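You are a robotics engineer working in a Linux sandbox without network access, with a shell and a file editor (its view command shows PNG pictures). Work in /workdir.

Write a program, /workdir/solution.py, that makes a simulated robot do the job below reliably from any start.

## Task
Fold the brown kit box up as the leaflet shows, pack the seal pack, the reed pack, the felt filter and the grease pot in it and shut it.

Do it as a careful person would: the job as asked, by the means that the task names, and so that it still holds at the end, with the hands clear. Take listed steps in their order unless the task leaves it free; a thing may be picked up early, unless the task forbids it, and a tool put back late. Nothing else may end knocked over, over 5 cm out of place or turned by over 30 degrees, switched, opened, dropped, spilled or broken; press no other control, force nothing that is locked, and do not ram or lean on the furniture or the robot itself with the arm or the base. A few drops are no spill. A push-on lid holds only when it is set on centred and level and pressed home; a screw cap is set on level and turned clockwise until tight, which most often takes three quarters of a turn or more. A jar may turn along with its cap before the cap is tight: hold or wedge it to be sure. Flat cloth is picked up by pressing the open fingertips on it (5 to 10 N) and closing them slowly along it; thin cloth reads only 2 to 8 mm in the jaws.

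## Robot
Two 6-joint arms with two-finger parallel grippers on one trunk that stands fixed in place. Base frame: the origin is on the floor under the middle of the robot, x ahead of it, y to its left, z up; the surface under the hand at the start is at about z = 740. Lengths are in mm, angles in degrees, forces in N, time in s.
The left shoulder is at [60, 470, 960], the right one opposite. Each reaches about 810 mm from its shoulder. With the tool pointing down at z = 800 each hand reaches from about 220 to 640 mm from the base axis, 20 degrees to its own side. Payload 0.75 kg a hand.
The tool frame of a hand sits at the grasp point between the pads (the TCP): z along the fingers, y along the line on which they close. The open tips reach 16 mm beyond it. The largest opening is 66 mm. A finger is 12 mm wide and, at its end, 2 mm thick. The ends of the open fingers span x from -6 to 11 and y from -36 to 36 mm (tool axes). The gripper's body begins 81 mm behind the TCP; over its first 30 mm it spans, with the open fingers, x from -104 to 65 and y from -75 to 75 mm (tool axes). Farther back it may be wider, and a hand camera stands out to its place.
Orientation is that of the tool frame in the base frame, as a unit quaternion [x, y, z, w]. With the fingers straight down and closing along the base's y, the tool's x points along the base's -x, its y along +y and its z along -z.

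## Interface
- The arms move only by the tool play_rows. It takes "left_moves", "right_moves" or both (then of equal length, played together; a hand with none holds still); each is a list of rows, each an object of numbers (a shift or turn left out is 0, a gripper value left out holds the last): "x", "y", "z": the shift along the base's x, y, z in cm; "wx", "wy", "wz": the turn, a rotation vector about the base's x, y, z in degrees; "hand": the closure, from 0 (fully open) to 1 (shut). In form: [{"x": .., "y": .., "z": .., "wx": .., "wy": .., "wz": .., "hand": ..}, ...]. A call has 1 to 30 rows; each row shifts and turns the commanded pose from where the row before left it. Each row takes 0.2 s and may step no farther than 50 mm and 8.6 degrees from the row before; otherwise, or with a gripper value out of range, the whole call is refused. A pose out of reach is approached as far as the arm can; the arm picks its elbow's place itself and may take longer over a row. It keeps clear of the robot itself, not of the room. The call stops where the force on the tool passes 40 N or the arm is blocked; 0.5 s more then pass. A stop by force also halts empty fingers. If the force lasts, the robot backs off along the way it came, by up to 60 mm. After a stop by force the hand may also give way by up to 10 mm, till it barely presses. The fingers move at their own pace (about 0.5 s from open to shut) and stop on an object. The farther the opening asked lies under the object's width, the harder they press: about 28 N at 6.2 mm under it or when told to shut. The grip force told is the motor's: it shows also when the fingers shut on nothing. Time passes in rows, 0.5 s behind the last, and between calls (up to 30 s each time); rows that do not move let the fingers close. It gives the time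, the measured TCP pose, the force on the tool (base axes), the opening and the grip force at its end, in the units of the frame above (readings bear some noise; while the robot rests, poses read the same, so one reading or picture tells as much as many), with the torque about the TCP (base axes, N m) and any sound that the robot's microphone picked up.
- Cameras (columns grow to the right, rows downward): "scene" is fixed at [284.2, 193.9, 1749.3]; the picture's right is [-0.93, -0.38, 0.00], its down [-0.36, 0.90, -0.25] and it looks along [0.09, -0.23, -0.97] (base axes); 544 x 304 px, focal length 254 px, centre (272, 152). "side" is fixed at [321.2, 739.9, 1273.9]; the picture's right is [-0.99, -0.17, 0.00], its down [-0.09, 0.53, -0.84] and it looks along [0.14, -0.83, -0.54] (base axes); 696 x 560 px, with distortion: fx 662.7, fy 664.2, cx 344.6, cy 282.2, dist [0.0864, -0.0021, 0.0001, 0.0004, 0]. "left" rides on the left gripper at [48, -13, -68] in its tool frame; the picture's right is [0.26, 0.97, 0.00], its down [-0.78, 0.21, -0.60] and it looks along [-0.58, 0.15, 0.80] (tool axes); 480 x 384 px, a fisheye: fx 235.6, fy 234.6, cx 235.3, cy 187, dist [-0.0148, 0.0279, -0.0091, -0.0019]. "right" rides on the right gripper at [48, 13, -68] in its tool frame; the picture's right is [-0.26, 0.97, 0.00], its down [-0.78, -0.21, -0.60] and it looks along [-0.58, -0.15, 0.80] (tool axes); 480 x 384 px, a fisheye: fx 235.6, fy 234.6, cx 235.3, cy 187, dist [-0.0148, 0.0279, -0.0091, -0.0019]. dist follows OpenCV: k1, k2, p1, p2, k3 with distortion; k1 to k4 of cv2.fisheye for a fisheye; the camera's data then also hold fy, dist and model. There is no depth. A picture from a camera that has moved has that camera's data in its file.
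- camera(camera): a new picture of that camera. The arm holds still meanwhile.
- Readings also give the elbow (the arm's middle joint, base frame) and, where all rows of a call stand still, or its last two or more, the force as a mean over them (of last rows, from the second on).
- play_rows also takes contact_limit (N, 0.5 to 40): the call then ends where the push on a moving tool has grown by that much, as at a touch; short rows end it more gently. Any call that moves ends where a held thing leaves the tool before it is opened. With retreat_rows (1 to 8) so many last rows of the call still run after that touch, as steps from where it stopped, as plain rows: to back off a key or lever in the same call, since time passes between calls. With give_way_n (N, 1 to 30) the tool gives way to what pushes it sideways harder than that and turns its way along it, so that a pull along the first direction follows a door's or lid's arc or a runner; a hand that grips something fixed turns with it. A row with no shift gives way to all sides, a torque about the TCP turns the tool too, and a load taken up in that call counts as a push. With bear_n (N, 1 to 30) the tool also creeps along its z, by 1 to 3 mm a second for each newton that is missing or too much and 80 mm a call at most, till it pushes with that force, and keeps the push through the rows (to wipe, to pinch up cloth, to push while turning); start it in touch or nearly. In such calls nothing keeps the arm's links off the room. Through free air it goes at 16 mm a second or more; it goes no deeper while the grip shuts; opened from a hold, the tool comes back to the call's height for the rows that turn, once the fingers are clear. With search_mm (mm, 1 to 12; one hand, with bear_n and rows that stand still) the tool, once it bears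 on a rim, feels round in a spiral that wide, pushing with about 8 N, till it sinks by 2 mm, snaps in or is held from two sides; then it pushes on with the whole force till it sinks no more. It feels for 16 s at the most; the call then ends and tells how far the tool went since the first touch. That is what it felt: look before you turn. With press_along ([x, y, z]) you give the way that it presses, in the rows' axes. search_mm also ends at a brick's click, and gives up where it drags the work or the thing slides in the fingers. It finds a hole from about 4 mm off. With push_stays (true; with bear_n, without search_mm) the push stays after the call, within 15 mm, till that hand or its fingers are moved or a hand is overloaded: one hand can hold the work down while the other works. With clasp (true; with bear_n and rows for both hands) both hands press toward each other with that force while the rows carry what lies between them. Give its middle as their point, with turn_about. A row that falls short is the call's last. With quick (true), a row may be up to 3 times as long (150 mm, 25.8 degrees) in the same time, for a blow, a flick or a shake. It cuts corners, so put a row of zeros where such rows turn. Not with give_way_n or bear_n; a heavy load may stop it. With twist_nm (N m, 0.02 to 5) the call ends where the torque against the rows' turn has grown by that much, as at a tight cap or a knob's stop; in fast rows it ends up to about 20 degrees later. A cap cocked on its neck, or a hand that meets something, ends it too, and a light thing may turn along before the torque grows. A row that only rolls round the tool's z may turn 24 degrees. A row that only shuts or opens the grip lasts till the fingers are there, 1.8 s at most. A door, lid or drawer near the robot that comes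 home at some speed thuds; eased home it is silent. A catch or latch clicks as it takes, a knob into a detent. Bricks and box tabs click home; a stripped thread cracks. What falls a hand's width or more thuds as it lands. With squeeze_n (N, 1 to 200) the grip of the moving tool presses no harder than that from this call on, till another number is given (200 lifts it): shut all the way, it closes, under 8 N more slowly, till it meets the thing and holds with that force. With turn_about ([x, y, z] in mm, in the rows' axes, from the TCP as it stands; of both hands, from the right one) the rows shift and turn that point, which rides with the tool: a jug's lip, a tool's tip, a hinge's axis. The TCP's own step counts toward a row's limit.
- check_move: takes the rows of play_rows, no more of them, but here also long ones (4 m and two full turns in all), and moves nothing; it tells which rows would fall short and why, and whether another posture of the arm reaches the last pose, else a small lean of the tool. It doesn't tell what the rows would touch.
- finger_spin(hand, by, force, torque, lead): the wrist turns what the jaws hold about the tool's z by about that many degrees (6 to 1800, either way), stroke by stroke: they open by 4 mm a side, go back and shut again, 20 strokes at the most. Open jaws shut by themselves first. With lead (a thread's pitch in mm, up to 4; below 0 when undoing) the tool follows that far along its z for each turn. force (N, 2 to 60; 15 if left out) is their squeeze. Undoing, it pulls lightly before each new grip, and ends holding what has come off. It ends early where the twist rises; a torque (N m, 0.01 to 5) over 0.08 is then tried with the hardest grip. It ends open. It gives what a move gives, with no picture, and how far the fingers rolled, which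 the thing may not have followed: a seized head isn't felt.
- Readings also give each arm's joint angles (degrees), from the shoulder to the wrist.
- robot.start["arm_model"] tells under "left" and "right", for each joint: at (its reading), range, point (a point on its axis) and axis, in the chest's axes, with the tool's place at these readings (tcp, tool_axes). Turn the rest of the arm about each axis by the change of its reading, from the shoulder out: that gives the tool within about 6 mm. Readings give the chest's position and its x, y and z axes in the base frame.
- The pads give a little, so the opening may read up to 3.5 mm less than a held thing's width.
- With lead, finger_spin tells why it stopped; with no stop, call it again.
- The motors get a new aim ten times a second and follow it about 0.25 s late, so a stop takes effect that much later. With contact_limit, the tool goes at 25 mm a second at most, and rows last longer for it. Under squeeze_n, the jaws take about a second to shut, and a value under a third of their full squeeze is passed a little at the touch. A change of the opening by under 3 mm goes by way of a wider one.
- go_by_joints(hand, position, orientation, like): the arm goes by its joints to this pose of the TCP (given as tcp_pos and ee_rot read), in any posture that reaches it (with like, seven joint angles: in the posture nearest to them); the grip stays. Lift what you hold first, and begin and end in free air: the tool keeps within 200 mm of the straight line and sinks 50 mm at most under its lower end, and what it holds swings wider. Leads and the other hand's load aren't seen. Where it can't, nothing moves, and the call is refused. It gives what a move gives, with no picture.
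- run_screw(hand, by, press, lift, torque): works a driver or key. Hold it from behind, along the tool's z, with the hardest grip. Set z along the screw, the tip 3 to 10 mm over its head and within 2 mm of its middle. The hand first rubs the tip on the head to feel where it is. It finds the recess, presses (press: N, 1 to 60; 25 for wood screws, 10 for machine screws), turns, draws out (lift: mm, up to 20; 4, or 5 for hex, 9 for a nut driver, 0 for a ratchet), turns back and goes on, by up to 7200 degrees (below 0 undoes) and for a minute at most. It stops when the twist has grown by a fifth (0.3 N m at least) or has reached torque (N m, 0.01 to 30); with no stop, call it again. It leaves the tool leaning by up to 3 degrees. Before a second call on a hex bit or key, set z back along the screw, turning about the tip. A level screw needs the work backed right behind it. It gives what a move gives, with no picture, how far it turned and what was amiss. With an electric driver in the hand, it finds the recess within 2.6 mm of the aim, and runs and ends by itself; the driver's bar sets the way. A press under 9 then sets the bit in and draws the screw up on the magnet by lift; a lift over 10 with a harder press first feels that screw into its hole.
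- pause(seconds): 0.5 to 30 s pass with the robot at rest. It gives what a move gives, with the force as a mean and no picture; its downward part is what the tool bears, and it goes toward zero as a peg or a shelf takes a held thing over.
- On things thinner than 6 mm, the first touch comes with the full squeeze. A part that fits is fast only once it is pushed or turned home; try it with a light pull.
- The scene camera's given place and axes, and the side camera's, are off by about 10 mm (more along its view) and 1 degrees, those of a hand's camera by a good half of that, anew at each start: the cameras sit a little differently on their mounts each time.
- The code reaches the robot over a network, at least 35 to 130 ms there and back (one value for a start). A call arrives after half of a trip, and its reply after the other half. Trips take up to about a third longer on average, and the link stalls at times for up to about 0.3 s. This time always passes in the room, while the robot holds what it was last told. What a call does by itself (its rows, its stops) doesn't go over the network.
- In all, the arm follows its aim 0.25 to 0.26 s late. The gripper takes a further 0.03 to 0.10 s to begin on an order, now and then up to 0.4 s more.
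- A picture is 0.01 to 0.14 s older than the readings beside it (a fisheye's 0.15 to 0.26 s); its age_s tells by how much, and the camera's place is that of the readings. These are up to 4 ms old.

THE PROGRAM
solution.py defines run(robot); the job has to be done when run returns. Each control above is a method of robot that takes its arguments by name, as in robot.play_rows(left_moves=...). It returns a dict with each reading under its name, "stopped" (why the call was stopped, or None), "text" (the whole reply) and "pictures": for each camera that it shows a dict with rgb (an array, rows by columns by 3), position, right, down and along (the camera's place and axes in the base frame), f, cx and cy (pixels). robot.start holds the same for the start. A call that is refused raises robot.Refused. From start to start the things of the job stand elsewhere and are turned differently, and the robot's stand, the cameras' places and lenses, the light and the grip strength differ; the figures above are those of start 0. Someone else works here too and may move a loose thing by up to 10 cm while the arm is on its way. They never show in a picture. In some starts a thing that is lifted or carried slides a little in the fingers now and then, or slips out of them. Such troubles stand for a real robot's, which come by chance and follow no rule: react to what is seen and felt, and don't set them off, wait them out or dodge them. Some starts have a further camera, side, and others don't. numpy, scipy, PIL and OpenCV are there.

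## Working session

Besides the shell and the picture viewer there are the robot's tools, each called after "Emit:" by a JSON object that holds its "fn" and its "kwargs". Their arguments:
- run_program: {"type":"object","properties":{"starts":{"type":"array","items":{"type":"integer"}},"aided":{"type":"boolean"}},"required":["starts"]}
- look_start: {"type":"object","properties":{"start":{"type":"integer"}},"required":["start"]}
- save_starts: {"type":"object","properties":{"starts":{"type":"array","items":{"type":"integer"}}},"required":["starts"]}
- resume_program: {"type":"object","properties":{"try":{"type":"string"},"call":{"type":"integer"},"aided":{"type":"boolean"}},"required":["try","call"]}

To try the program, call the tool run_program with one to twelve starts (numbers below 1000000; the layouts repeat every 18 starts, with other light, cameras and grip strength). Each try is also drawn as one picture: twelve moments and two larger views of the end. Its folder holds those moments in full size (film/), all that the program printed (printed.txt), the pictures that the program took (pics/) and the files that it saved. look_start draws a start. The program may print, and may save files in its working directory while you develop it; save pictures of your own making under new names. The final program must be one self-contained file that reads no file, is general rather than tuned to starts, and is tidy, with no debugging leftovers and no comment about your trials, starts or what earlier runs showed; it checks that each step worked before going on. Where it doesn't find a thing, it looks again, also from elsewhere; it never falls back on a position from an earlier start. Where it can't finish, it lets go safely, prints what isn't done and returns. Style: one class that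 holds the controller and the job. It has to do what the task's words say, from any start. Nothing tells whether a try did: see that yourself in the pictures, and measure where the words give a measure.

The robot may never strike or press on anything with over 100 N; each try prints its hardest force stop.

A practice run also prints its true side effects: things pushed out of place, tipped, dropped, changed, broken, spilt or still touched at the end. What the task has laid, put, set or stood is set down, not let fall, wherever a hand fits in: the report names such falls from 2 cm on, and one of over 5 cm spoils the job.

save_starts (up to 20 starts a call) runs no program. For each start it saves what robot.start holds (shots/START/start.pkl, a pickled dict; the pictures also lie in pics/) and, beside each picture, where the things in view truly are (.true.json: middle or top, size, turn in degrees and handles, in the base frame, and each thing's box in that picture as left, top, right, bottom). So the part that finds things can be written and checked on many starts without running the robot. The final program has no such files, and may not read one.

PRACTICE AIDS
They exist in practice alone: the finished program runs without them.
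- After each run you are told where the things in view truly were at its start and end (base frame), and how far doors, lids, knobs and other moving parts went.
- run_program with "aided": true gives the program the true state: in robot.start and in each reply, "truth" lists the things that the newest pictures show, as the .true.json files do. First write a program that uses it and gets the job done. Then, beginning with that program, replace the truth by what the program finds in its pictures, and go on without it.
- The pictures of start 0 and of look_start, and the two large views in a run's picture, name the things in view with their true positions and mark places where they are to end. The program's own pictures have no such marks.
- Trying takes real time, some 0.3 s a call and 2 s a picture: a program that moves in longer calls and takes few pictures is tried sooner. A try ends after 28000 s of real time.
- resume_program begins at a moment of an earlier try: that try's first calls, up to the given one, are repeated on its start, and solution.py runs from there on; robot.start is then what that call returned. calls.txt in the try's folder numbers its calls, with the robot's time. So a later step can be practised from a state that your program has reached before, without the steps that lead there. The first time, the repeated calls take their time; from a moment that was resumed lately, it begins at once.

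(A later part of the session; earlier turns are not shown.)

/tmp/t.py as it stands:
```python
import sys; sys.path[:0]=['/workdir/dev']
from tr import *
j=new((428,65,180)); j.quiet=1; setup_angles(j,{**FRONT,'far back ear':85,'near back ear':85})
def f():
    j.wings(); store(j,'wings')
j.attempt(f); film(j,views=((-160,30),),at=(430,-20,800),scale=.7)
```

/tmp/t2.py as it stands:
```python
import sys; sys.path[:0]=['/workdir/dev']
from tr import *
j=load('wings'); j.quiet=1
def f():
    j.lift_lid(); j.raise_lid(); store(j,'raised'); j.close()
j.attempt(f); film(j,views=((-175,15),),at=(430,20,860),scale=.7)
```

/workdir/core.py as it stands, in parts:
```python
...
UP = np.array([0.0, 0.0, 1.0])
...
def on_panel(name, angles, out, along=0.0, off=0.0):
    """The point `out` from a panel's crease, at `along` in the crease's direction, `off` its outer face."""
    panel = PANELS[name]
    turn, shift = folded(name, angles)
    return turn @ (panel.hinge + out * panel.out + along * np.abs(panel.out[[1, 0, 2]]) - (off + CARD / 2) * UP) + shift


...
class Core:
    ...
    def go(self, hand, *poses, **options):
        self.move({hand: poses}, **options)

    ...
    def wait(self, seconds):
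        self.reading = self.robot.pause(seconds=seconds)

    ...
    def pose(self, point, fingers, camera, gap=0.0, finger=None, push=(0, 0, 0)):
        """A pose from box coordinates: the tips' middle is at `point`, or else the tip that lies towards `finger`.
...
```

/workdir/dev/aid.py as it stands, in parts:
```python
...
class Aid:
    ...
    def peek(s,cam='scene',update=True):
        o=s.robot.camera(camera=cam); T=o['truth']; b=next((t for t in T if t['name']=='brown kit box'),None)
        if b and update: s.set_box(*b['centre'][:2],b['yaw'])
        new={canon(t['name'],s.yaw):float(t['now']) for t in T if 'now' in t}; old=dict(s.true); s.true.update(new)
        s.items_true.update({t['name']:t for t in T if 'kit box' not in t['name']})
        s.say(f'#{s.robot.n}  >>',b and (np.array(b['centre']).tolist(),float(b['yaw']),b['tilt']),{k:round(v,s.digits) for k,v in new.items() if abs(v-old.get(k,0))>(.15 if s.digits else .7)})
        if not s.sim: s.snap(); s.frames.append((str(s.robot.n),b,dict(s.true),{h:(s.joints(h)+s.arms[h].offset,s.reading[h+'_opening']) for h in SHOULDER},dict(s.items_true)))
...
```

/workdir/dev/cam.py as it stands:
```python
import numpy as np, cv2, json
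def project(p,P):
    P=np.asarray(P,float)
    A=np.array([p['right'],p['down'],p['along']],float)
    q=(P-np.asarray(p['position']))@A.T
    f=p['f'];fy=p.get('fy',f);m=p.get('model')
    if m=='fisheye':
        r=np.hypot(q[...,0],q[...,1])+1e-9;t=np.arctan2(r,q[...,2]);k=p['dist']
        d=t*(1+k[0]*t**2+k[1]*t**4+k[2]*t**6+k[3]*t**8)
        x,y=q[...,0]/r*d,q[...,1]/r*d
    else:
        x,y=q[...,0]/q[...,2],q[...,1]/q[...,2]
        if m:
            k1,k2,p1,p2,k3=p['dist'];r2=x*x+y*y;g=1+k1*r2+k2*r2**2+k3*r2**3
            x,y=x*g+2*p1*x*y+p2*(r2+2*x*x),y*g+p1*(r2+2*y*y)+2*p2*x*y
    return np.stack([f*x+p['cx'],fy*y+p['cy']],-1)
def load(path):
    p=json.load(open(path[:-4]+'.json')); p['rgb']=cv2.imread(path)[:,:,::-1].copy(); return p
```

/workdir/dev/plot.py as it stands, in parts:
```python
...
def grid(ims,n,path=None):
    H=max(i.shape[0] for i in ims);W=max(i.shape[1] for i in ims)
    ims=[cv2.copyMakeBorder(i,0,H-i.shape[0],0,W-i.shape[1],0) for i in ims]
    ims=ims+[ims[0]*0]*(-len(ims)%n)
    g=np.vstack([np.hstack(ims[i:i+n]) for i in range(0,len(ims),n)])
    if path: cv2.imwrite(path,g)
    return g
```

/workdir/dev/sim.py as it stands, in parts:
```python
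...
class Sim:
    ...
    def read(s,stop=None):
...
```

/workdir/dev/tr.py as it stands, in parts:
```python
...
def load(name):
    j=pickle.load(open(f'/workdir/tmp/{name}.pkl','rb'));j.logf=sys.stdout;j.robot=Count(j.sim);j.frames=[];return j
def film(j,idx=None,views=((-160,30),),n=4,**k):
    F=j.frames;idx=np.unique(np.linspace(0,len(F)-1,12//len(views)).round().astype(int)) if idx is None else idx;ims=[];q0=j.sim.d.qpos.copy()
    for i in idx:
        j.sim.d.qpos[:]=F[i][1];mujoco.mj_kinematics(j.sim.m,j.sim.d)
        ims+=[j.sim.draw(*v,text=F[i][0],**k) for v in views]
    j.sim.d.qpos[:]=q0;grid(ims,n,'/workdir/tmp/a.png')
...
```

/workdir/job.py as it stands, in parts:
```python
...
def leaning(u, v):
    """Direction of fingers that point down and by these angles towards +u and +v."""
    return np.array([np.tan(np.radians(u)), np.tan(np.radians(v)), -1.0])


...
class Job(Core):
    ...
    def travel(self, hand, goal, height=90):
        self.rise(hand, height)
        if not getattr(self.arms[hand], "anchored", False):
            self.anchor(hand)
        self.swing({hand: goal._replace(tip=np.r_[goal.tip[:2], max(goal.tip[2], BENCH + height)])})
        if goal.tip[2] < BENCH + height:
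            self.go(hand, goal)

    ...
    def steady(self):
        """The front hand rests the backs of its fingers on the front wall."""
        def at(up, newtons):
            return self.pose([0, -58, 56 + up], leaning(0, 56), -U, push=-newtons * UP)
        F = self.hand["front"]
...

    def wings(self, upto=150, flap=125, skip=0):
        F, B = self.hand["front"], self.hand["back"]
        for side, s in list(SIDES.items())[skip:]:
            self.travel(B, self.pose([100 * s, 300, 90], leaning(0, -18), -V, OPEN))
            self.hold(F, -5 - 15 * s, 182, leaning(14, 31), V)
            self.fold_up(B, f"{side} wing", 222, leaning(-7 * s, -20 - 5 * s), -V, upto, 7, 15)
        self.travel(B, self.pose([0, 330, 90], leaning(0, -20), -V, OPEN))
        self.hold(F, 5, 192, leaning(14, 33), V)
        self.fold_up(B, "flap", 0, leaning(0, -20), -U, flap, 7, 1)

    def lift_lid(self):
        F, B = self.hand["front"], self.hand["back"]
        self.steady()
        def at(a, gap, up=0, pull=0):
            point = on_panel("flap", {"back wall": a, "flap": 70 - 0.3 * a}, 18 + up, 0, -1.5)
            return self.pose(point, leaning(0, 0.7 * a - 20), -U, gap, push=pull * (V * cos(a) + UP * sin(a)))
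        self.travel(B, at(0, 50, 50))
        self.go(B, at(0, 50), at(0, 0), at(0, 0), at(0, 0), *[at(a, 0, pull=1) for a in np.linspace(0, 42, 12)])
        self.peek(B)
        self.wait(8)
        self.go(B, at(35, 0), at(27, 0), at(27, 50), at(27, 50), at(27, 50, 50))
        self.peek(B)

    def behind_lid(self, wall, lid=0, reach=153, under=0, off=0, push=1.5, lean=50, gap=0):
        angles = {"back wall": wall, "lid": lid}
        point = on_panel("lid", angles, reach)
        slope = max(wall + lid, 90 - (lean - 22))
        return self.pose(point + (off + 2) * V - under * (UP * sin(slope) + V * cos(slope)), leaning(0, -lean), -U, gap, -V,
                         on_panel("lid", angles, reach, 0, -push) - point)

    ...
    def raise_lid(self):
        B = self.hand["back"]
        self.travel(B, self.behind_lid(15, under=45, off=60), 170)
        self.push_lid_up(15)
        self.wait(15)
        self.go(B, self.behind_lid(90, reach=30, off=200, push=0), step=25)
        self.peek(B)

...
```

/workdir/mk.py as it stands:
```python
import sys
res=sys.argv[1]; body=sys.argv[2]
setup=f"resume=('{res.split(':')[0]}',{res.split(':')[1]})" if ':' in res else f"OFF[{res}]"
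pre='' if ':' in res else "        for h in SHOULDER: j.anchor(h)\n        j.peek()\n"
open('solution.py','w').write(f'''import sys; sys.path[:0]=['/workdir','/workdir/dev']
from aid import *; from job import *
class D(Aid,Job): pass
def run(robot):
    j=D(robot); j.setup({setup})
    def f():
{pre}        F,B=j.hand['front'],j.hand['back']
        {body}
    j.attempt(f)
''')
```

View /workdir/tmp/a.png

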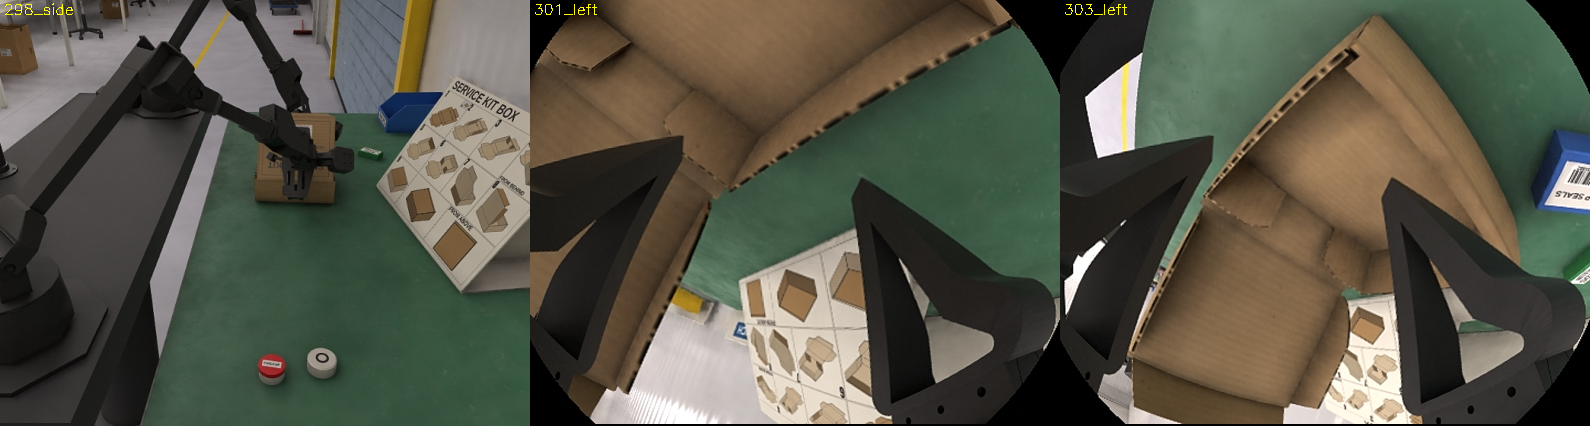

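```bash
cd /workdir; python3 - <<'E'
s=open('job.py').read()
a=s.index("    def lift_lid(self"); b=s.index("    def behind_lid")
s=s[:a]+'''    def lift_lid(self):
        F, B = self.hand["front"], self.hand["back"]
        self.steady()
        def at(a, gap, up=0):
            point = on_panel("near wing", {"back wall": a, "near wing": 90}, 30, 197, -1.5)
            return self.pose(point + up * UP, leaning(0, np.interp(a, [0, 68], [-15, 8])), -V, gap)
        self.travel(B, at(0, 36))
        self.go(B, at(0, 0), at(0, 0), at(0, 0), squeeze_n=8)
        self.go(B, *[at(a, 0) for a in np.linspace(0, 68, 18)])
        self.peek(B); self.peek(F)
        self.wait(10)
        self.go(B, at(55, 0), at(42, 0), at(32, 0), at(32, 36), at(32, 36), at(32, 36, 60), squeeze_n=200)
        self.peek(B); self.peek(F)

'''+s[b:]
s=s.replace("[0, -58, 56 + up]","[0, -58, 51 + up]")
s=s.replace("self.behind_lid(15, under=45, off=60), 170)","self.behind_lid(15, under=45, off=70), 190)")
open('job.py','w').write(s)
E
sed -i 's/def wings(self, upto=150/def wings(self, upto=155/' job.py; python3 /tmp/t.py | grep -v '>>'; python3 /tmp/t2.py;  python3 mk.py 047_start12:224 "j.lift_lid(); j.raise_lid(); j.close()"
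```

```text
  !! HIT fold_up:68 {'left cam/right cam': 2}
  !! HIT fold_up:71 {'left cam/right cam': 3}
#6  >> ([428.6, 66.8, 741.4], -179.9, 0) {}
#12  >> ([428.8, 68.3, 742.5], -179.9, 1) {'near back ear': 88, 'far back ear': 88, 'back wall': 60, 'lid': 8, 'near wing': 90}
#13  >> ([428.8, 68.3, 742.5], -179.9, 1) {}
#16  >> ([428.8, 68.7, 741.5], -179.9, 0) {'near back ear': 86, 'far back ear': 86, 'back wall': 31, 'lid': 1, 'near wing': 89}
#17  >> ([428.8, 68.7, 741.5], -179.9, 0) {}
#23  >> ([428.8, 70.1, 743.2], -179.9, 1) {'near back ear': 89, 'far back ear': 89, 'back wall': 77, 'lid': 12}
#25  >> ([428.7, 70.5, 741.4], -179.9, 0) {'back wall': 85, 'lid': 10}
  !! HIT raise_lid:220 {'right rail/lid flap': 1}
#28  >> ([428.7, 70.8, 741.7], -179.9, 0) {'near back ear': 87, 'far back ear': 87, 'back wall': 47, 'lid': 1}
#30  >> ([428.7, 71.1, 742.8], -179.9, 1) {'near back ear': 89, 'far back ear': 89, 'back wall': 81, 'lid': 9}
#32  >> ([428.6, 71.5, 741.4], -180.0, 0) {'back wall': 86, 'lid': 8}
#34  >> ([428.6, 72.0, 742.5], 180.0, 1) {'back wall': 90, 'lid': 30}
#36  >> ([428.6, 72.2, 742.6], 180.0, 1) {'lid': 40, 'far wing': 88}
#38  >> ([428.7, 72.6, 742.9], -180.0, 1) {'lid': 57, 'far wing': 88}
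#42  >> ([428.7, 80.2, 741.5], -180.0, 0) {'lid': 63}
#44  >> ([428.8, 80.4, 741.5], -179.9, 0) {'flap': 106}
#46  >> ([430.4, 84.4, 741.5], -179.6, 0) {'lid': 73, 'flap': 111}
#49  >> ([431.5, 90.6, 741.5], -179.6, 0) {'lid': 92, 'flap': 87}
#52  >> ([431.5, 90.6, 741.5], -179.6, 0) {'back wall': 89, 'lid': 94, 'flap': 85}
```

Emit:
{"fn": "resume_program", "kwargs": {"try": "047_start12", "call": 224, "aided": true}}

```text
start 12: the program ran to its end; ended at 673 s after 52 calls; force stops 0; side effects: none; picture: runs/049_start12/film.png
truly, at the start (base frame, mm): brown kit box middle [409.0, -28.0, 741.0], turned -171.0 degrees; seal pack middle [495.0, 354.0, 750.0], turned -125.0 degrees; brown kit box inside top [409.0, -30.0, 743.0], turned -171.0 degrees; reed pack middle [653.0, 356.0, 749.0], turned -38.0 degrees; felt filter middle [459.0, -431.0, 750.0], turned 19.0 degrees; grease pot middle [387.0, -447.0, 750.0], turned -8.0 degrees; brown kit box inner wall middle [383.0, 137.0, 741.0], turned to -0.0 degrees (shut 90.0, open 0.0); brown kit box wall top middle [388.0, 108.0, 741.0], turned to -0.0 degrees (shut 90.0, open 0.0); brown kit box front wall middle [392.0, 79.0, 741.0], turned to -0.0 degrees (shut 90.0, open 0.0); brown kit box right front ear middle [276.0, 59.0, 741.0], turned to -0.0 degrees (shut 90.0, open 0.0); brown kit box right back ear middle [309.0, -153.0, 741.0], turned to 0.0 degrees (shut 90.0, open 0.0); brown kit box right side middle [292.0, -47.0, 741.0], turned to 0.0 degrees (shut 90.0, open 0.0); brown kit box left front ear middle [509.0, 96.0, 741.0], turned to -0.0 degrees (shut 90.0, open 0.0); brown kit box right lid wing middle [337.0, -257.0, 741.0], turned to 0.0 degrees (shut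 90.0, open 0.0); brown kit box back wall middle [426.0, -135.0, 741.0], turned to -0.0 degrees (shut 90.0, open 0.0); brown kit box lid middle [442.0, -237.0, 741.0], turned to 0.0 degrees (shut 90.0, open 0.0)
truly, at the end (base frame, mm): brown kit box middle [430.0, 74.0, 741.0], turned 179.0 degrees; seal pack middle [495.0, 354.0, 750.0], turned -125.0 degrees; brown kit box inside top [430.0, 72.0, 743.0], turned 179.0 degrees; reed pack middle [653.0, 356.0, 749.0], turned -38.0 degrees; felt filter middle [459.0, -431.0, 750.0], turned 19.0 degrees; grease pot middle [387.0, -447.0, 750.0], turned -8.0 degrees; brown kit box wall top middle [431.0, 152.0, 795.0], turned to 86.5 degrees (shut 90.0, open 0.0); brown kit box lid middle [430.0, 67.0, 794.0], turned to 92.4 degrees (shut 90.0, open 0.0); brown kit box front wall middle [431.0, 156.0, 768.0], turned to 89.5 degrees (shut 90.0, open 0.0); brown kit box back wall middle [429.0, -9.0, 768.0], turned to 87.6 degrees (shut 90.0, open 0.0); brown kit box inner wall middle [431.0, 148.0, 769.0], turned to 92.7 degrees (shut 90.0, open 0.0); brown kit box lid flap middle [431.0, 144.0, 772.0], turned to 87.3 degrees (shut 90.0, open 0.0); brown kit box left back ear middle [491.0, -6.0, 767.0], turned to 89.5 degrees (shut 90.0, open 0.0); brown kit box right back ear middle [367.0, -4.0, 768.0], turned to 89.5 degrees (shut 90.0, open 0.0); brown kit box right front ear middle [369.0, 153.0, 768.0], turned to 89.6 degrees (shut 90.0, open 0.0); brown kit box left lid wing middle [516.0, 69.0, 774.0], turned to 91.9 degrees (shut 90.0, open 0.0)
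truly, parts that move: brown kit box inner wall turns from 90 (shut) to 0 (open) degrees: -0 at the start, -0 to 97 on the way, 92.7 at the end; brown kit box wall top turns from 90 (shut) to 0 (open) degrees: -0 at the start, -0 to 86.5 on the way, 86.5 at the end; brown kit box front wall turns from 90 (shut) to 0 (open) degrees: -0 at the start, -0 to 90.5 on the way, 89.5 at the end; brown kit box right front ear turns from 90 (shut) to 0 (open) degrees: -0 at the start, -0 to 90.7 on the way, 89.6 at the end; brown kit box right back ear turns from 90 (shut) to 0 (open) degrees: 0 at the start, 0 to 92.4 on the way, 89.5 at the end; brown kit box right side turns from 90 (shut) to 0 (open) degrees: 0 at the start, 0 to 88.9 on the way, 88.9 at the end; brown kit box left front ear turns from 90 (shut) to 0 (open) degrees: -0 at the start, -0 to -0 on the way, -0 at the end; brown kit box right lid wing turns from 90 (shut) to 0 (open) degrees: 0 at the start, 0 to 150.9 on the way, 88.9 at the end
```

```bash
cd /workdir; ./L | grep -v "travel:.. [FB]\| rise:" | cut -c1-170
```

```text
#229 561s steady:169 F [  1. -57.  49.] e [ 1.3  0.6 -1.7] f [ 0.  1. 12.] g0
#230  >> ([428.0, 66.0, 742.0], 179.0, 0) {}
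#234 573s lift_lid:194 B [-89. 198.  29.] e [-1.8  1.5 -2.6] f [ 2. -1.  6.] g2
#235 577s lift_lid:195 B [-87.  97. 119.] e [-0.5 -0.3 -1.2] f [-10.  17.  -2.] g3
#236  >> ([428.0, 66.0, 743.0], 179.0, 1) {'wall top': 83, 'near wing': 91, 'inner wall': 96, 'front wall': 90, 'near front ear': 90, 'lid': 7}
#237  >> ([428.0, 66.0, 743.0], 179.0, 1) {}
#239 591s lift_lid:198 B [-88. 161. 149.] e [-0.8 -2.5  0.7] f [-1.  2. -6.] g36
#240  >> ([429.0, 67.0, 741.0], 179.0, 0) {'front wall': 90, 'near front ear': 90, 'near wing': 89, 'lid': -1}
#241  >> ([429.0, 67.0, 741.0], 179.0, 0) {}
#246 610s push_lid_up:210 B [  1.  94. 151.] e [ 0.9  1.  -0.9] f [-9.  8.  2.] g0
#247  >> ([429.0, 67.0, 743.0], 179.0, 1) {'lid': 7, 'front wall': 90, 'near front ear': 91}
#248 611s push_lid_up:212 B [  0.  84. 102.] e [ 0.1 -1.5  1.9] f [-8.  8.  5.] g0
#249  >> ([429.0, 67.0, 741.0], 179.0, 0) {'front wall': 90, 'near front ear': 90, 'back wall': 88, 'far back ear': 90, 'near back ear': 90}
#251 630s raise_lid:220 B [ -0. 284.  81.] e [-0.2 -0.6 -3.8] f [ 9. -4. -6.] g0
#252  >> ([429.0, 67.0, 741.0], 179.0, 0) {'lid': 0}
#253 633s push_lid_up:210 B [  1.  89. 152.] e [ 1.  -1.1 -0.6] f [-8.  8. -0.] g0
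#254  >> ([429.0, 67.0, 742.0], 179.0, 0) {'lid': 4}
#255 635s push_lid_up:212 B [ -2.  83. 101.] e [-1.8 -2.   1.3] f [0. 3. 3.] g0
#256  >> ([429.0, 67.0, 741.0], 179.0, 0) {'lid': 5}
#257 638s close:230 B [-1. 75. 73.] e [-0.8 -3.3  2.6] f [-5.  7.  5.] g66
#258  >> ([429.0, 67.0, 743.0], 179.0, 1) {'wall top': 86, 'inner wall': 93, 'back wall': 90, 'lid': 35}
#259 640s close:230 B [-1. 71. 67.] e [-1.1 -0.8  0.4] f [-9. 11.  6.] g66
#260  >> ([429.0, 67.0, 742.0], 179.0, 1) {'lid': 44}
#261 642s close:230 B [ 1. 64. 63.] e [ 1.   0.2 -0.5] f [-9. 11.  4.] g66
#262  >> ([429.0, 67.0, 742.0], 179.0, 0) {'lid': 60}
#264 645s close:236 F [   0. -128.   71.] e [ 0.2  2.3 -4.1] f [ 8.  3. -6.] g0
#265 646s close:237 B [ 1. 58. 58.] e [ 1.  -0.5 -0.9] f [-10.  10.   4.] g66
#266  >> ([430.0, 72.0, 741.0], 179.0, 0) {'flap': 56, 'lid': 70}
#267 650s close:239 F [  2. -65.  88.] e [ 1.7 -0.1 -1. ] f [ -9. -12.   3.] g0
#268  >> ([430.0, 73.0, 741.0], 179.0, 0) {'flap': 112, 'back wall': 89, 'lid': 71}
#269 652s close:242 F [  2. -66.  63.] e [ 1.8  2.3 -0.5] f [-5. -6.  3.] g0
#269 652s close:242 B [ 4. 58. 56.] e [3.9 2.1 1.2] f [-10.  14.   4.] g66
#270  >> ([430.0, 73.0, 741.0], 179.0, 0) {'flap': 108, 'back wall': 87, 'lid': 83}
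#271 653s close:244 F [   1. -109.   78.] e [ 0.6  1.3 -2.4] f [ 9.  3. -7.] g0
#272 656s close:245 B [ 3. 55. 49.] e [2.5 2.1 2.7] f [-11.  17.   8.] g66
#273  >> ([430.0, 73.0, 741.0], 179.0, 0) {'back wall': 90, 'lid': 92, 'near back ear': 92, 'flap': 88}
#276  >> ([430.0, 74.0, 741.0], 179.0, 0) {'back wall': 88, 'flap': 87, 'near back ear': 90}
```

```bash
cd /workdir; cp job.py tmp/job_ctx5a.py; cp core.py tmp/core_ctx5a.py; python3 -c "
import cv2
im=cv2.imread('runs/049_start12/film.png');cv2.imwrite('tmp/a.png',im[600:])"; cat dev/tops.py; python3 - <<'E'
import json,glob,pickle,numpy as np
P=json.load(open('/workdir/dev/poses.json'))
for s in range(18):
    T={}
    for f in glob.glob(f'/workdir/shots/{s}/pics/*.true.json'):
        T.update({t['name']:t for t in json.load(open(f))['things']})
    st=pickle.load(open(f'/workdir/shots/{s}/start.pkl','rb'))
    print(s,np.round(P[s]).astype(int).tolist(),*[f"{n[:4]}({T[n]['centre'][0]:.0f},{T[n]['centre'][1]:.0f},{T[n]['yaw']:.0f})" for n in ('seal pack','reed pack','felt filter','grease pot') if n in T],'side' in st['pictures'],[T[n]['size'] for n in T if n in('seal pack',)],[n for n in T if 'kit box' not in n and n not in('seal pack','reed pack','felt filter','grease pot')])
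E
```

```text
import sys; sys.path[:0]=['/workdir/dev']
from cam import *; from plot import grid
ims=[]
ys,xs=np.meshgrid(np.arange(560,-560,-2.8),np.arange(850,180,-2.8))
P=np.dstack([xs,ys,xs*0+741])
for s in range(18):
    p=load(f'/workdir/shots/{s}/pics/000_scene.png');m=project(p,P).astype(np.float32)
    im=cv2.remap(p['rgb'][:,:,::-1],m[...,0],m[...,1],cv2.INTER_CUBIC);cv2.putText(im,str(s),(3,18),0,.7,(0,255,255),2);ims.append(im)
grid(ims,4,'/workdir/tmp/a.png')
0 [449, 33, 168] seal(344,286,-65) reed(499,286,-170) felt(575,-433,25) grea(417,-387,-102) True [[58.0, 54.0, 20.0]] []
1 [398, -40, -22] seal(467,407,-3) reed(597,326,60) felt(548,-276,-87) grea(426,-414,105) True [[58.0, 54.0, 20.0]] []
2 [423, 137, 15] seal(637,420,41) reed(538,430,-24) felt(304,-209,-97) grea(460,-230,149) True [[58.0, 54.0, 20.0]] []
3 [424, -60, 18] seal(586,332,160) reed(347,329,14) felt(335,-308,102) grea(501,-331,-69) True [[58.0, 54.0, 20.0]] []
4 [447, -84, -6] seal(585,364,155) reed(652,276,4) felt(620,-360,171) grea(415,-458,122) True [[58.0, 54.0, 20.0]] []
5 [411, -28, -20] seal(407,456,-9) reed(360,333,130) felt(503,-375,-106) grea(436,-301,111) True [[58.0, 54.0, 20.0]] []
6 [436, 17, -9] seal(593,388,161) reed(331,405,2) felt(650,-237,83) grea(589,-352,-14) True [[58.0, 54.0, 20.0]] []
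7 [435, -75, 10] seal(565,282,82) reed(446,356,-64) felt(305,-371,-73) grea(277,-254,-39) True [[58.0, 54.0, 20.0]] []
8 [449, -10, -5] seal(693,309,128) reed(278,417,49) felt(444,-274,49) grea(439,-389,123) True [[58.0, 54.0, 20.0]] []
9 [457, -41, -4] seal(570,359,47) reed(418,416,-150) felt(558,-342,20) grea(337,-329,101) True [[58.0, 54.0, 20.0]] []
10 [429, -29, 24] seal(417,460,147) reed(291,384,-127) felt(620,-365,-68) grea(550,-355,-17) True [[58.0, 54.0, 20.0]] []
11 [434, -36, -4] seal(582,464,66) reed(444,372,-78) felt(494,-325,-32) grea(707,-245,-163) True [[58.0, 54.0, 20.0]] []
12 [409, -28, -171] seal(495,354,-125) reed(653,356,-38) felt(459,-431,19) grea(387,-447,-8) True [[58.0, 54.0, 20.0]] []
13 [422, -21, 10] seal(562,315,174) reed(351,366,169) felt(306,-240,-142) grea(504,-272,-160) True [[58.0, 54.0, 20.0]] []
14 [461, -44, 0] seal(652,192,137) reed(373,323,-170) felt(489,-421,-141) grea(291,-277,-31) True [[58.0, 54.0, 20.0]] []
15 [469, 70, -178] seal(543,387,-98) reed(656,502,-177) felt(705,-195,151) grea(441,-320,-157) True [[58.0, 54.0, 20.0]] []
16 [490, -49, 9] seal(655,361,-167) reed(536,344,-92) felt(443,-321,115) grea(339,-278,98) True [[58.0, 54.0, 20.0]] []
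17 [489, 47, -12] seal(544,427,-100) reed(349,318,-174) felt(566,-299,-101) grea(319,-215,-9) True [[58.0, 54.0, 20.0]] []
```

View /workdir/tmp/a.png

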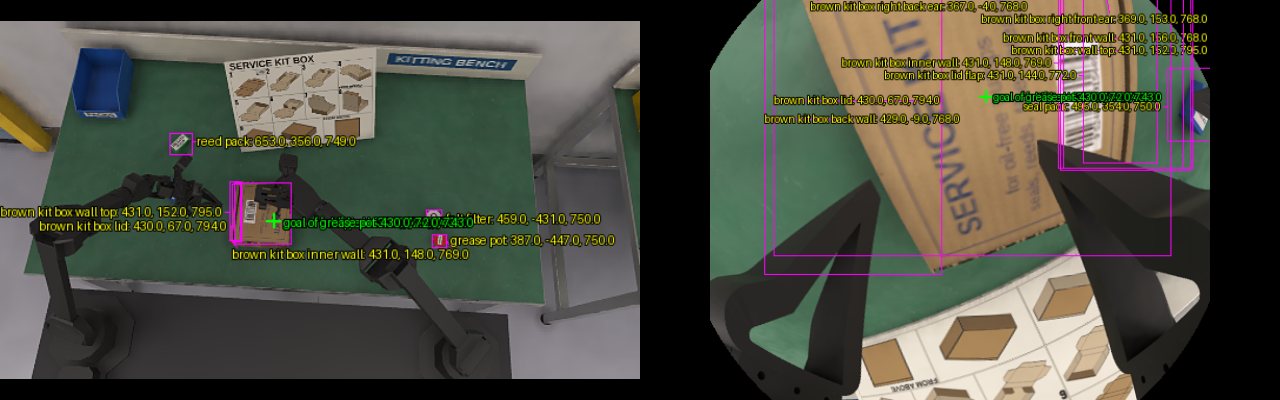

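```bash
cd /workdir; python3 dev/fitcal.py; python3 - <<'E'
import pickle,numpy as np
st=pickle.load(open('/workdir/shots/3/start.pkl','rb'))
print([k for k in st]); 
for c in st['pictures']: print(c,{k:v for k,v in st['pictures'][c].items() if k!='rgb'})
for s in range(18):
    st=pickle.load(open(f'/workdir/shots/{s}/start.pkl','rb'));p=st['pictures']['scene']
    print(s,p['rgb'].shape,round(p['f']),p.get('model'),np.round(p['position']),np.round(st['left_tcp_pos']),np.round(st['right_tcp_pos']),st['pictures']['left']['rgb'].shape,st['pictures']['left'].get('model'),round(st['pictures']['left']['f']),np.round(st['chest position'],1))
E
```

```text
== 0 left 17 [ 47.63 -12.69 -68.99]
mount [5.44 3.22 3.75 1.86 2.18 0.83] [-0.69  3.   12.09 -1.22  0.13  9.79]
+off [1.29 0.85 0.76 0.09 0.24 0.39] [-0.04  4.74  7.33  0.48 -0.37  5.77 -1.77  0.29 -0.17  4.17 -0.84]
+flex [1.39 0.84 0.77 0.15 0.27 0.39] [-0.06  4.67  7.38  0.53 -0.37  5.73 -1.78  0.32 -0.52  4.25 -0.92 -0.01  0.12 -0.28  0.32]
+play [1.22 0.87 0.72 0.13 0.3  0.27] [-0.1   4.61  7.26  0.53 -0.39  5.59 -1.79  0.37 -0.55  4.29 -0.9  -0.01  0.13  0.39  0.43 -0.22 -0.04 -0.26]
== 0 right 16 [ 48.05  12.47 -68.59]
mount [3.62 1.57 2.61 0.91 0.94 0.62] [-7.93  4.98  7.89  1.62 -0.95 -3.69]
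+off [1.44 1.24 1.62 0.29 0.71 0.27] [-7.73  3.09  5.14  0.54  0.15 -1.82  0.96  0.15  0.19 -2.17 -0.77]
+flex [1.36 1.25 1.45 0.39 0.51 0.23] [-7.86  3.01  5.93  0.58  0.09 -1.88  0.95  0.05  0.16 -2.11 -0.82 -0.    0.02  0.63  1.06]
+play [1.38 1.14 1.43 0.39 0.43 0.24] [-7.88  3.03  6.02  0.56  0.08 -1.87  0.96  0.06  0.06 -2.13 -0.79 -0.    0.05  1.03  0.45 -0.09  0.13  0.  ]
== 12 left 15 [ 47.59 -13.04 -68.69]
mount [11.05  7.67  8.26  3.24  3.7   0.68] [ 5.35  9.54 -5.5   4.06 -0.06 -6.82]
+off [2.43 0.54 2.28 0.25 0.25 0.68] [-0.26  8.08 -0.73 -0.04 -0.05 -0.56  2.76  0.36 -0.23 -6.76  1.82]
+flex [2.73 0.77 1.9  0.32 0.45 0.71] [ 0.13  8.2  -2.7  -0.03  0.06 -0.58  2.68  2.24 -1.52 -6.6   1.62 -0.21  0.38 -1.24 -0.71]
+play [2.71 0.83 1.98 0.38 0.3  0.6 ] [ 0.14  7.83 -3.18  0.07  0.05 -0.85  2.66  2.44 -1.81 -6.39  1.53 -0.23  0.45 -1.49 -1.5  -0.09  0.21 -0.4 ]
== 12 right 14 [ 47.51  12.53 -68.6 ]
mount [2.15 4.33 5.37 2.71 1.25 0.53] [ 1.98 -0.63  8.32  2.23 -1.18 -3.8 ]
+off [1.44 1.66 1.12 0.47 0.53 0.22] [ 2.19  0.68  7.96  0.18 -0.4  -1.41  1.01  0.32 -0.83 -3.52  1.22]
+flex [1.79 1.83 1.4  0.28 0.36 0.17] [ 2.31  0.29  7.92  0.2  -0.46 -1.41  1.03  1.29 -0.94 -3.49  1.25 -0.12  0.    0.76  0.45]
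+play [1.85 1.8  1.39 0.28 0.39 0.2 ] [ 2.33  0.28  7.81  0.19 -0.46 -1.41  1.03  1.31 -0.95 -3.5   1.24 -0.12  0.    0.49  0.35  0.05  0.01 -0.05]
['stopped', 'text', 'clock', 'left_tcp_pos', 'left_ee_rot', 'left_wrist_force', 'left_ft_torque', 'left_opening', 'left_finger_force', 'left_joint angles', 'left_elbow', 'right_tcp_pos', 'right_ee_rot', 'right_wrist_force', 'right_ft_torque', 'right_opening', 'right_finger_force', 'right_joint angles', 'right_elbow', 'chest position', 'chest axes', 'pictures', 'arm_model']
scene {'position': array([ 186.4,  258.9, 1758.3]), 'right': array([-0.725 , -0.6888,  0.    ]), 'down': array([-0.6384,  0.672 , -0.3754]), 'along': array([ 0.2585, -0.2721, -0.9269]), 'f': 330.5, 'cx': 272.0, 'cy': 152.0, 'age_s': 0.08}
right {'position': array([ 270.3, -144.7, 1113.1]), 'right': array([ 0.2544,  0.967 , -0.0103]), 'down': array([ 0.7802, -0.199 ,  0.593 ]), 'along': array([ 0.5715, -0.159 , -0.8051]), 'f': 235.6, 'cx': 235.3, 'cy': 187.0, 'fy': 234.6, 'dist': array([-0.0148,  0.0279, -0.0091, -0.0019]), 'model': 'fisheye', 'age_s': 0.2}
left {'position': array([ 275.8,  131.5, 1080.7]), 'right': array([-0.2543,  0.9671,  0.0111]), 'down': array([0.781 , 0.1985, 0.5922]), 'along': array([ 0.5705,  0.1593, -0.8057]), 'f': 235.6, 'cx': 235.3, 'cy': 187.0, 'fy': 234.6, 'dist': array([-0.0148,  0.0279, -0.0091, -0.0019]), 'model': 'fisheye', 'age_s': 0.251}
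side {'position': array([ 244.8,  842.5, 1222.2]), 'right': array([-0.9869, -0.1616,  0.    ]), 'down': array([-0.0692,  0.4229, -0.9035]), 'along': array([ 0.146 , -0.8917, -0.4285]), 'f': 619.6, 'cx': 344.6, 'cy': 282.2, 'fy': 621.0, 'dist': array([ 0.0864, -0.0021,  0.0001,  0.0004,  0.    ]), 'model': 'radial', 'age_s': 0.087}
0 (304, 544, 3) 254 None [ 284.  194. 1749.] [ 322.  148. 1036.] [ 361. -211.  998.] (384, 480, 3) fisheye 236 [1.000e-01 0.000e+00 9.597e+02]
1 (304, 544, 3) 410 None [ 203.   54. 1791.] [ 372.  192. 1016.] [ 362. -210.  976.] (384, 480, 3) fisheye 236 [1.000e-01 1.000e-01 9.601e+02]
2 (304, 544, 3) 337 None [ 197.  296. 1753.] [371. 290. 994.] [ 288.  -38. 1067.] (384, 480, 3) fisheye 236 [-1.000e-01 -1.000e-01  9.601e+02]
3 (304, 544, 3) 330 None [ 186.  259. 1758.] [ 323.  144. 1012.] [ 317. -158. 1044.] (384, 480, 3) fisheye 236 [1.000e-01 1.000e-01 9.599e+02]
4 (304, 544, 3) 418 None [ -49.  -87. 2137.] [ 283.   65. 1073.] [ 316. -160. 1054.] (384, 480, 3) fisheye 236 [  0.    0.  960.1]
5 (304, 544, 3) 418 None [   6.  110. 2122.] [ 265.  118. 1066.] [ 426. -218.  972.] (384, 480, 3) fisheye 236 [-0.0e+00  1.0e-01  9.6e+02]
6 (304, 544, 3) 414 None [ 127. -358. 1962.] [407. 251. 974.] [ 423. -760. 1002.] (384, 480, 3) fisheye 236 [0.000e+00 1.000e-01 9.601e+02]
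7 (304, 544, 3) 418 None [ 149.  118. 1770.] [ 337.  109. 1013.] [ 376. -182. 1000.] (384, 480, 3) fisheye 236 [-1.0e-01  0.0e+00  9.6e+02]
8 (304, 544, 3) 398 None [ 162. -285. 1829.] [ 320.  151. 1056.] [ 373. -190. 1015.] (384, 480, 3) fisheye 236 [ -0.   -0.  959.9]
9 (304, 544, 3) 418 None [ 180.   50. 1803.] [ 317.  158. 1045.] [ 318. -156. 1058.] (384, 480, 3) fisheye 236 [1.0e-01 2.0e-01 9.6e+02]
10 (304, 544, 3) 380 None [  27.  105. 1830.] [ 315.  161. 1050.] [ 275.  -91. 1060.] (384, 480, 3) fisheye 236 [-2.000e-01  0.000e+00  9.601e+02]
11 (304, 544, 3) 239 None [ 572.   13. 1825.] [ 324.  144. 1064.] [ 332. -123.  982.] (384, 480, 3) fisheye 236 [-3.000e-01  0.000e+00  9.599e+02]
12 (304, 544, 3) 418 None [  16.  -93. 2176.] [ 327.  135. 1017.] [ 316. -160. 1072.] (384, 480, 3) fisheye 236 [-1.0e-01  1.0e-01  9.6e+02]
13 (304, 544, 3) 370 None [ 227.   36. 1756.] [380. 173. 987.] [ 334. -116. 1016.] (384, 480, 3) fisheye 236 [1.000e-01 1.000e-01 9.601e+02]
14 (304, 544, 3) 328 None [ 209.   33. 1822.] [331. 126. 995.] [ 349. -232. 1066.] (384, 480, 3) fisheye 236 [ 0.000e+00 -1.000e-01  9.599e+02]
15 (304, 544, 3) 418 None [  39.   58. 2117.] [ 370.  196. 1032.] [ 343.  -89. 1017.] (384, 480, 3) fisheye 236 [ -0.   0. 960.]
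16 (304, 544, 3) 343 None [ 328. -307. 1801.] [ 331.  126. 1052.] [ 324. -143. 1001.] (384, 480, 3) fisheye 236 [-1.000e-01 -1.000e-01  9.598e+02]
17 (304, 544, 3) 284 None [ 156.  -17. 1790.] [381. 171. 967.] [ 334. -119. 1050.] (384, 480, 3) fisheye 236 [ 2.0e-01 -1.0e-01  9.6e+02]
```

```bash
cd /workdir; cat dev/plot.py; cat > /tmp/c.py <<'E'
import sys; sys.path[:0]=['/workdir/dev']
from cam import *; from plot import grid
import glob
ims=[]
for s in (0,1,3,4,6,7,9,11,14,16):
    for c in ('scene','left'):
        im=cv2.imread(f'/workdir/shots/{s}/pics/000_{c}.png'); f=cv2.GaussianBlur(im.astype(np.float32),(0,0),.8)+4
        b,g,r=f.transpose(2,0,1); x=np.log(r/g);y=np.log(b/g)
        H=np.histogram2d(-y.ravel(),x.ravel(),160,[[-1,1],[-1,1]])[0]
        P=cv2.applyColorMap(np.clip(np.log1p(H)*32,0,255).astype(np.uint8),cv2.COLORMAP_JET); P[80]=255;P[:,80]=255
        ims.append(np.hstack([cv2.resize(im,(240,160),interpolation=cv2.INTER_AREA),P]))
grid(ims,4,'/workdir/tmp/a.png')
E
python3 /tmp/c.py
```

```text
import numpy as np, cv2
def panel(series,title='',w=440,h=300,line=False):
    im=np.full((h,w,3),255,np.uint8)
    X=np.concatenate([np.ravel(s[0]) for s in series]);Y=np.concatenate([np.ravel(s[1]) for s in series])
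    x0,x1,y0,y1=X.min(),X.max()+1e-9,Y.min(),Y.max()+1e-9
    f=lambda x,y:(int(45+(x-x0)/(x1-x0)*(w-60)),int(h-22-(y-y0)/(y1-y0)*(h-45)))
    for t in np.linspace(0,1,5):
        x=x0+t*(x1-x0);y=y0+t*(y1-y0)
        cv2.line(im,f(x,y0),f(x,y1),(225,)*3);cv2.line(im,f(x0,y),f(x1,y),(225,)*3)
        cv2.putText(im,f'{x:.3g}',(f(x,y0)[0]-15,h-6),0,.38,0);cv2.putText(im,f'{y:.3g}',(1,f(x0,y)[1]+4),0,.38,0)
    C=[(0,0,220),(220,0,0),(0,160,0),(0,150,220),(180,0,180),(150,150,0),(0,0,0),(120,120,120)]
    for k,s in enumerate(series):
        P=[f(x,y) for x,y in zip(*s[:2])]
        for p in P: cv2.circle(im,p,2,C[k%8],-1)
        if line and len(P)>1: cv2.polylines(im,[np.array(P)],False,C[k%8])
    cv2.putText(im,title,(50,14),0,.45,0)
    return im
def grid(ims,n,path=None):
    H=max(i.shape[0] for i in ims);W=max(i.shape[1] for i in ims)
    ims=[cv2.copyMakeBorder(i,0,H-i.shape[0],0,W-i.shape[1],0) for i in ims]
    ims=ims+[ims[0]*0]*(-len(ims)%n)
    g=np.vstack([np.hstack(ims[i:i+n]) for i in range(0,len(ims),n)])
    if path: cv2.imwrite(path,g)
    return g
```

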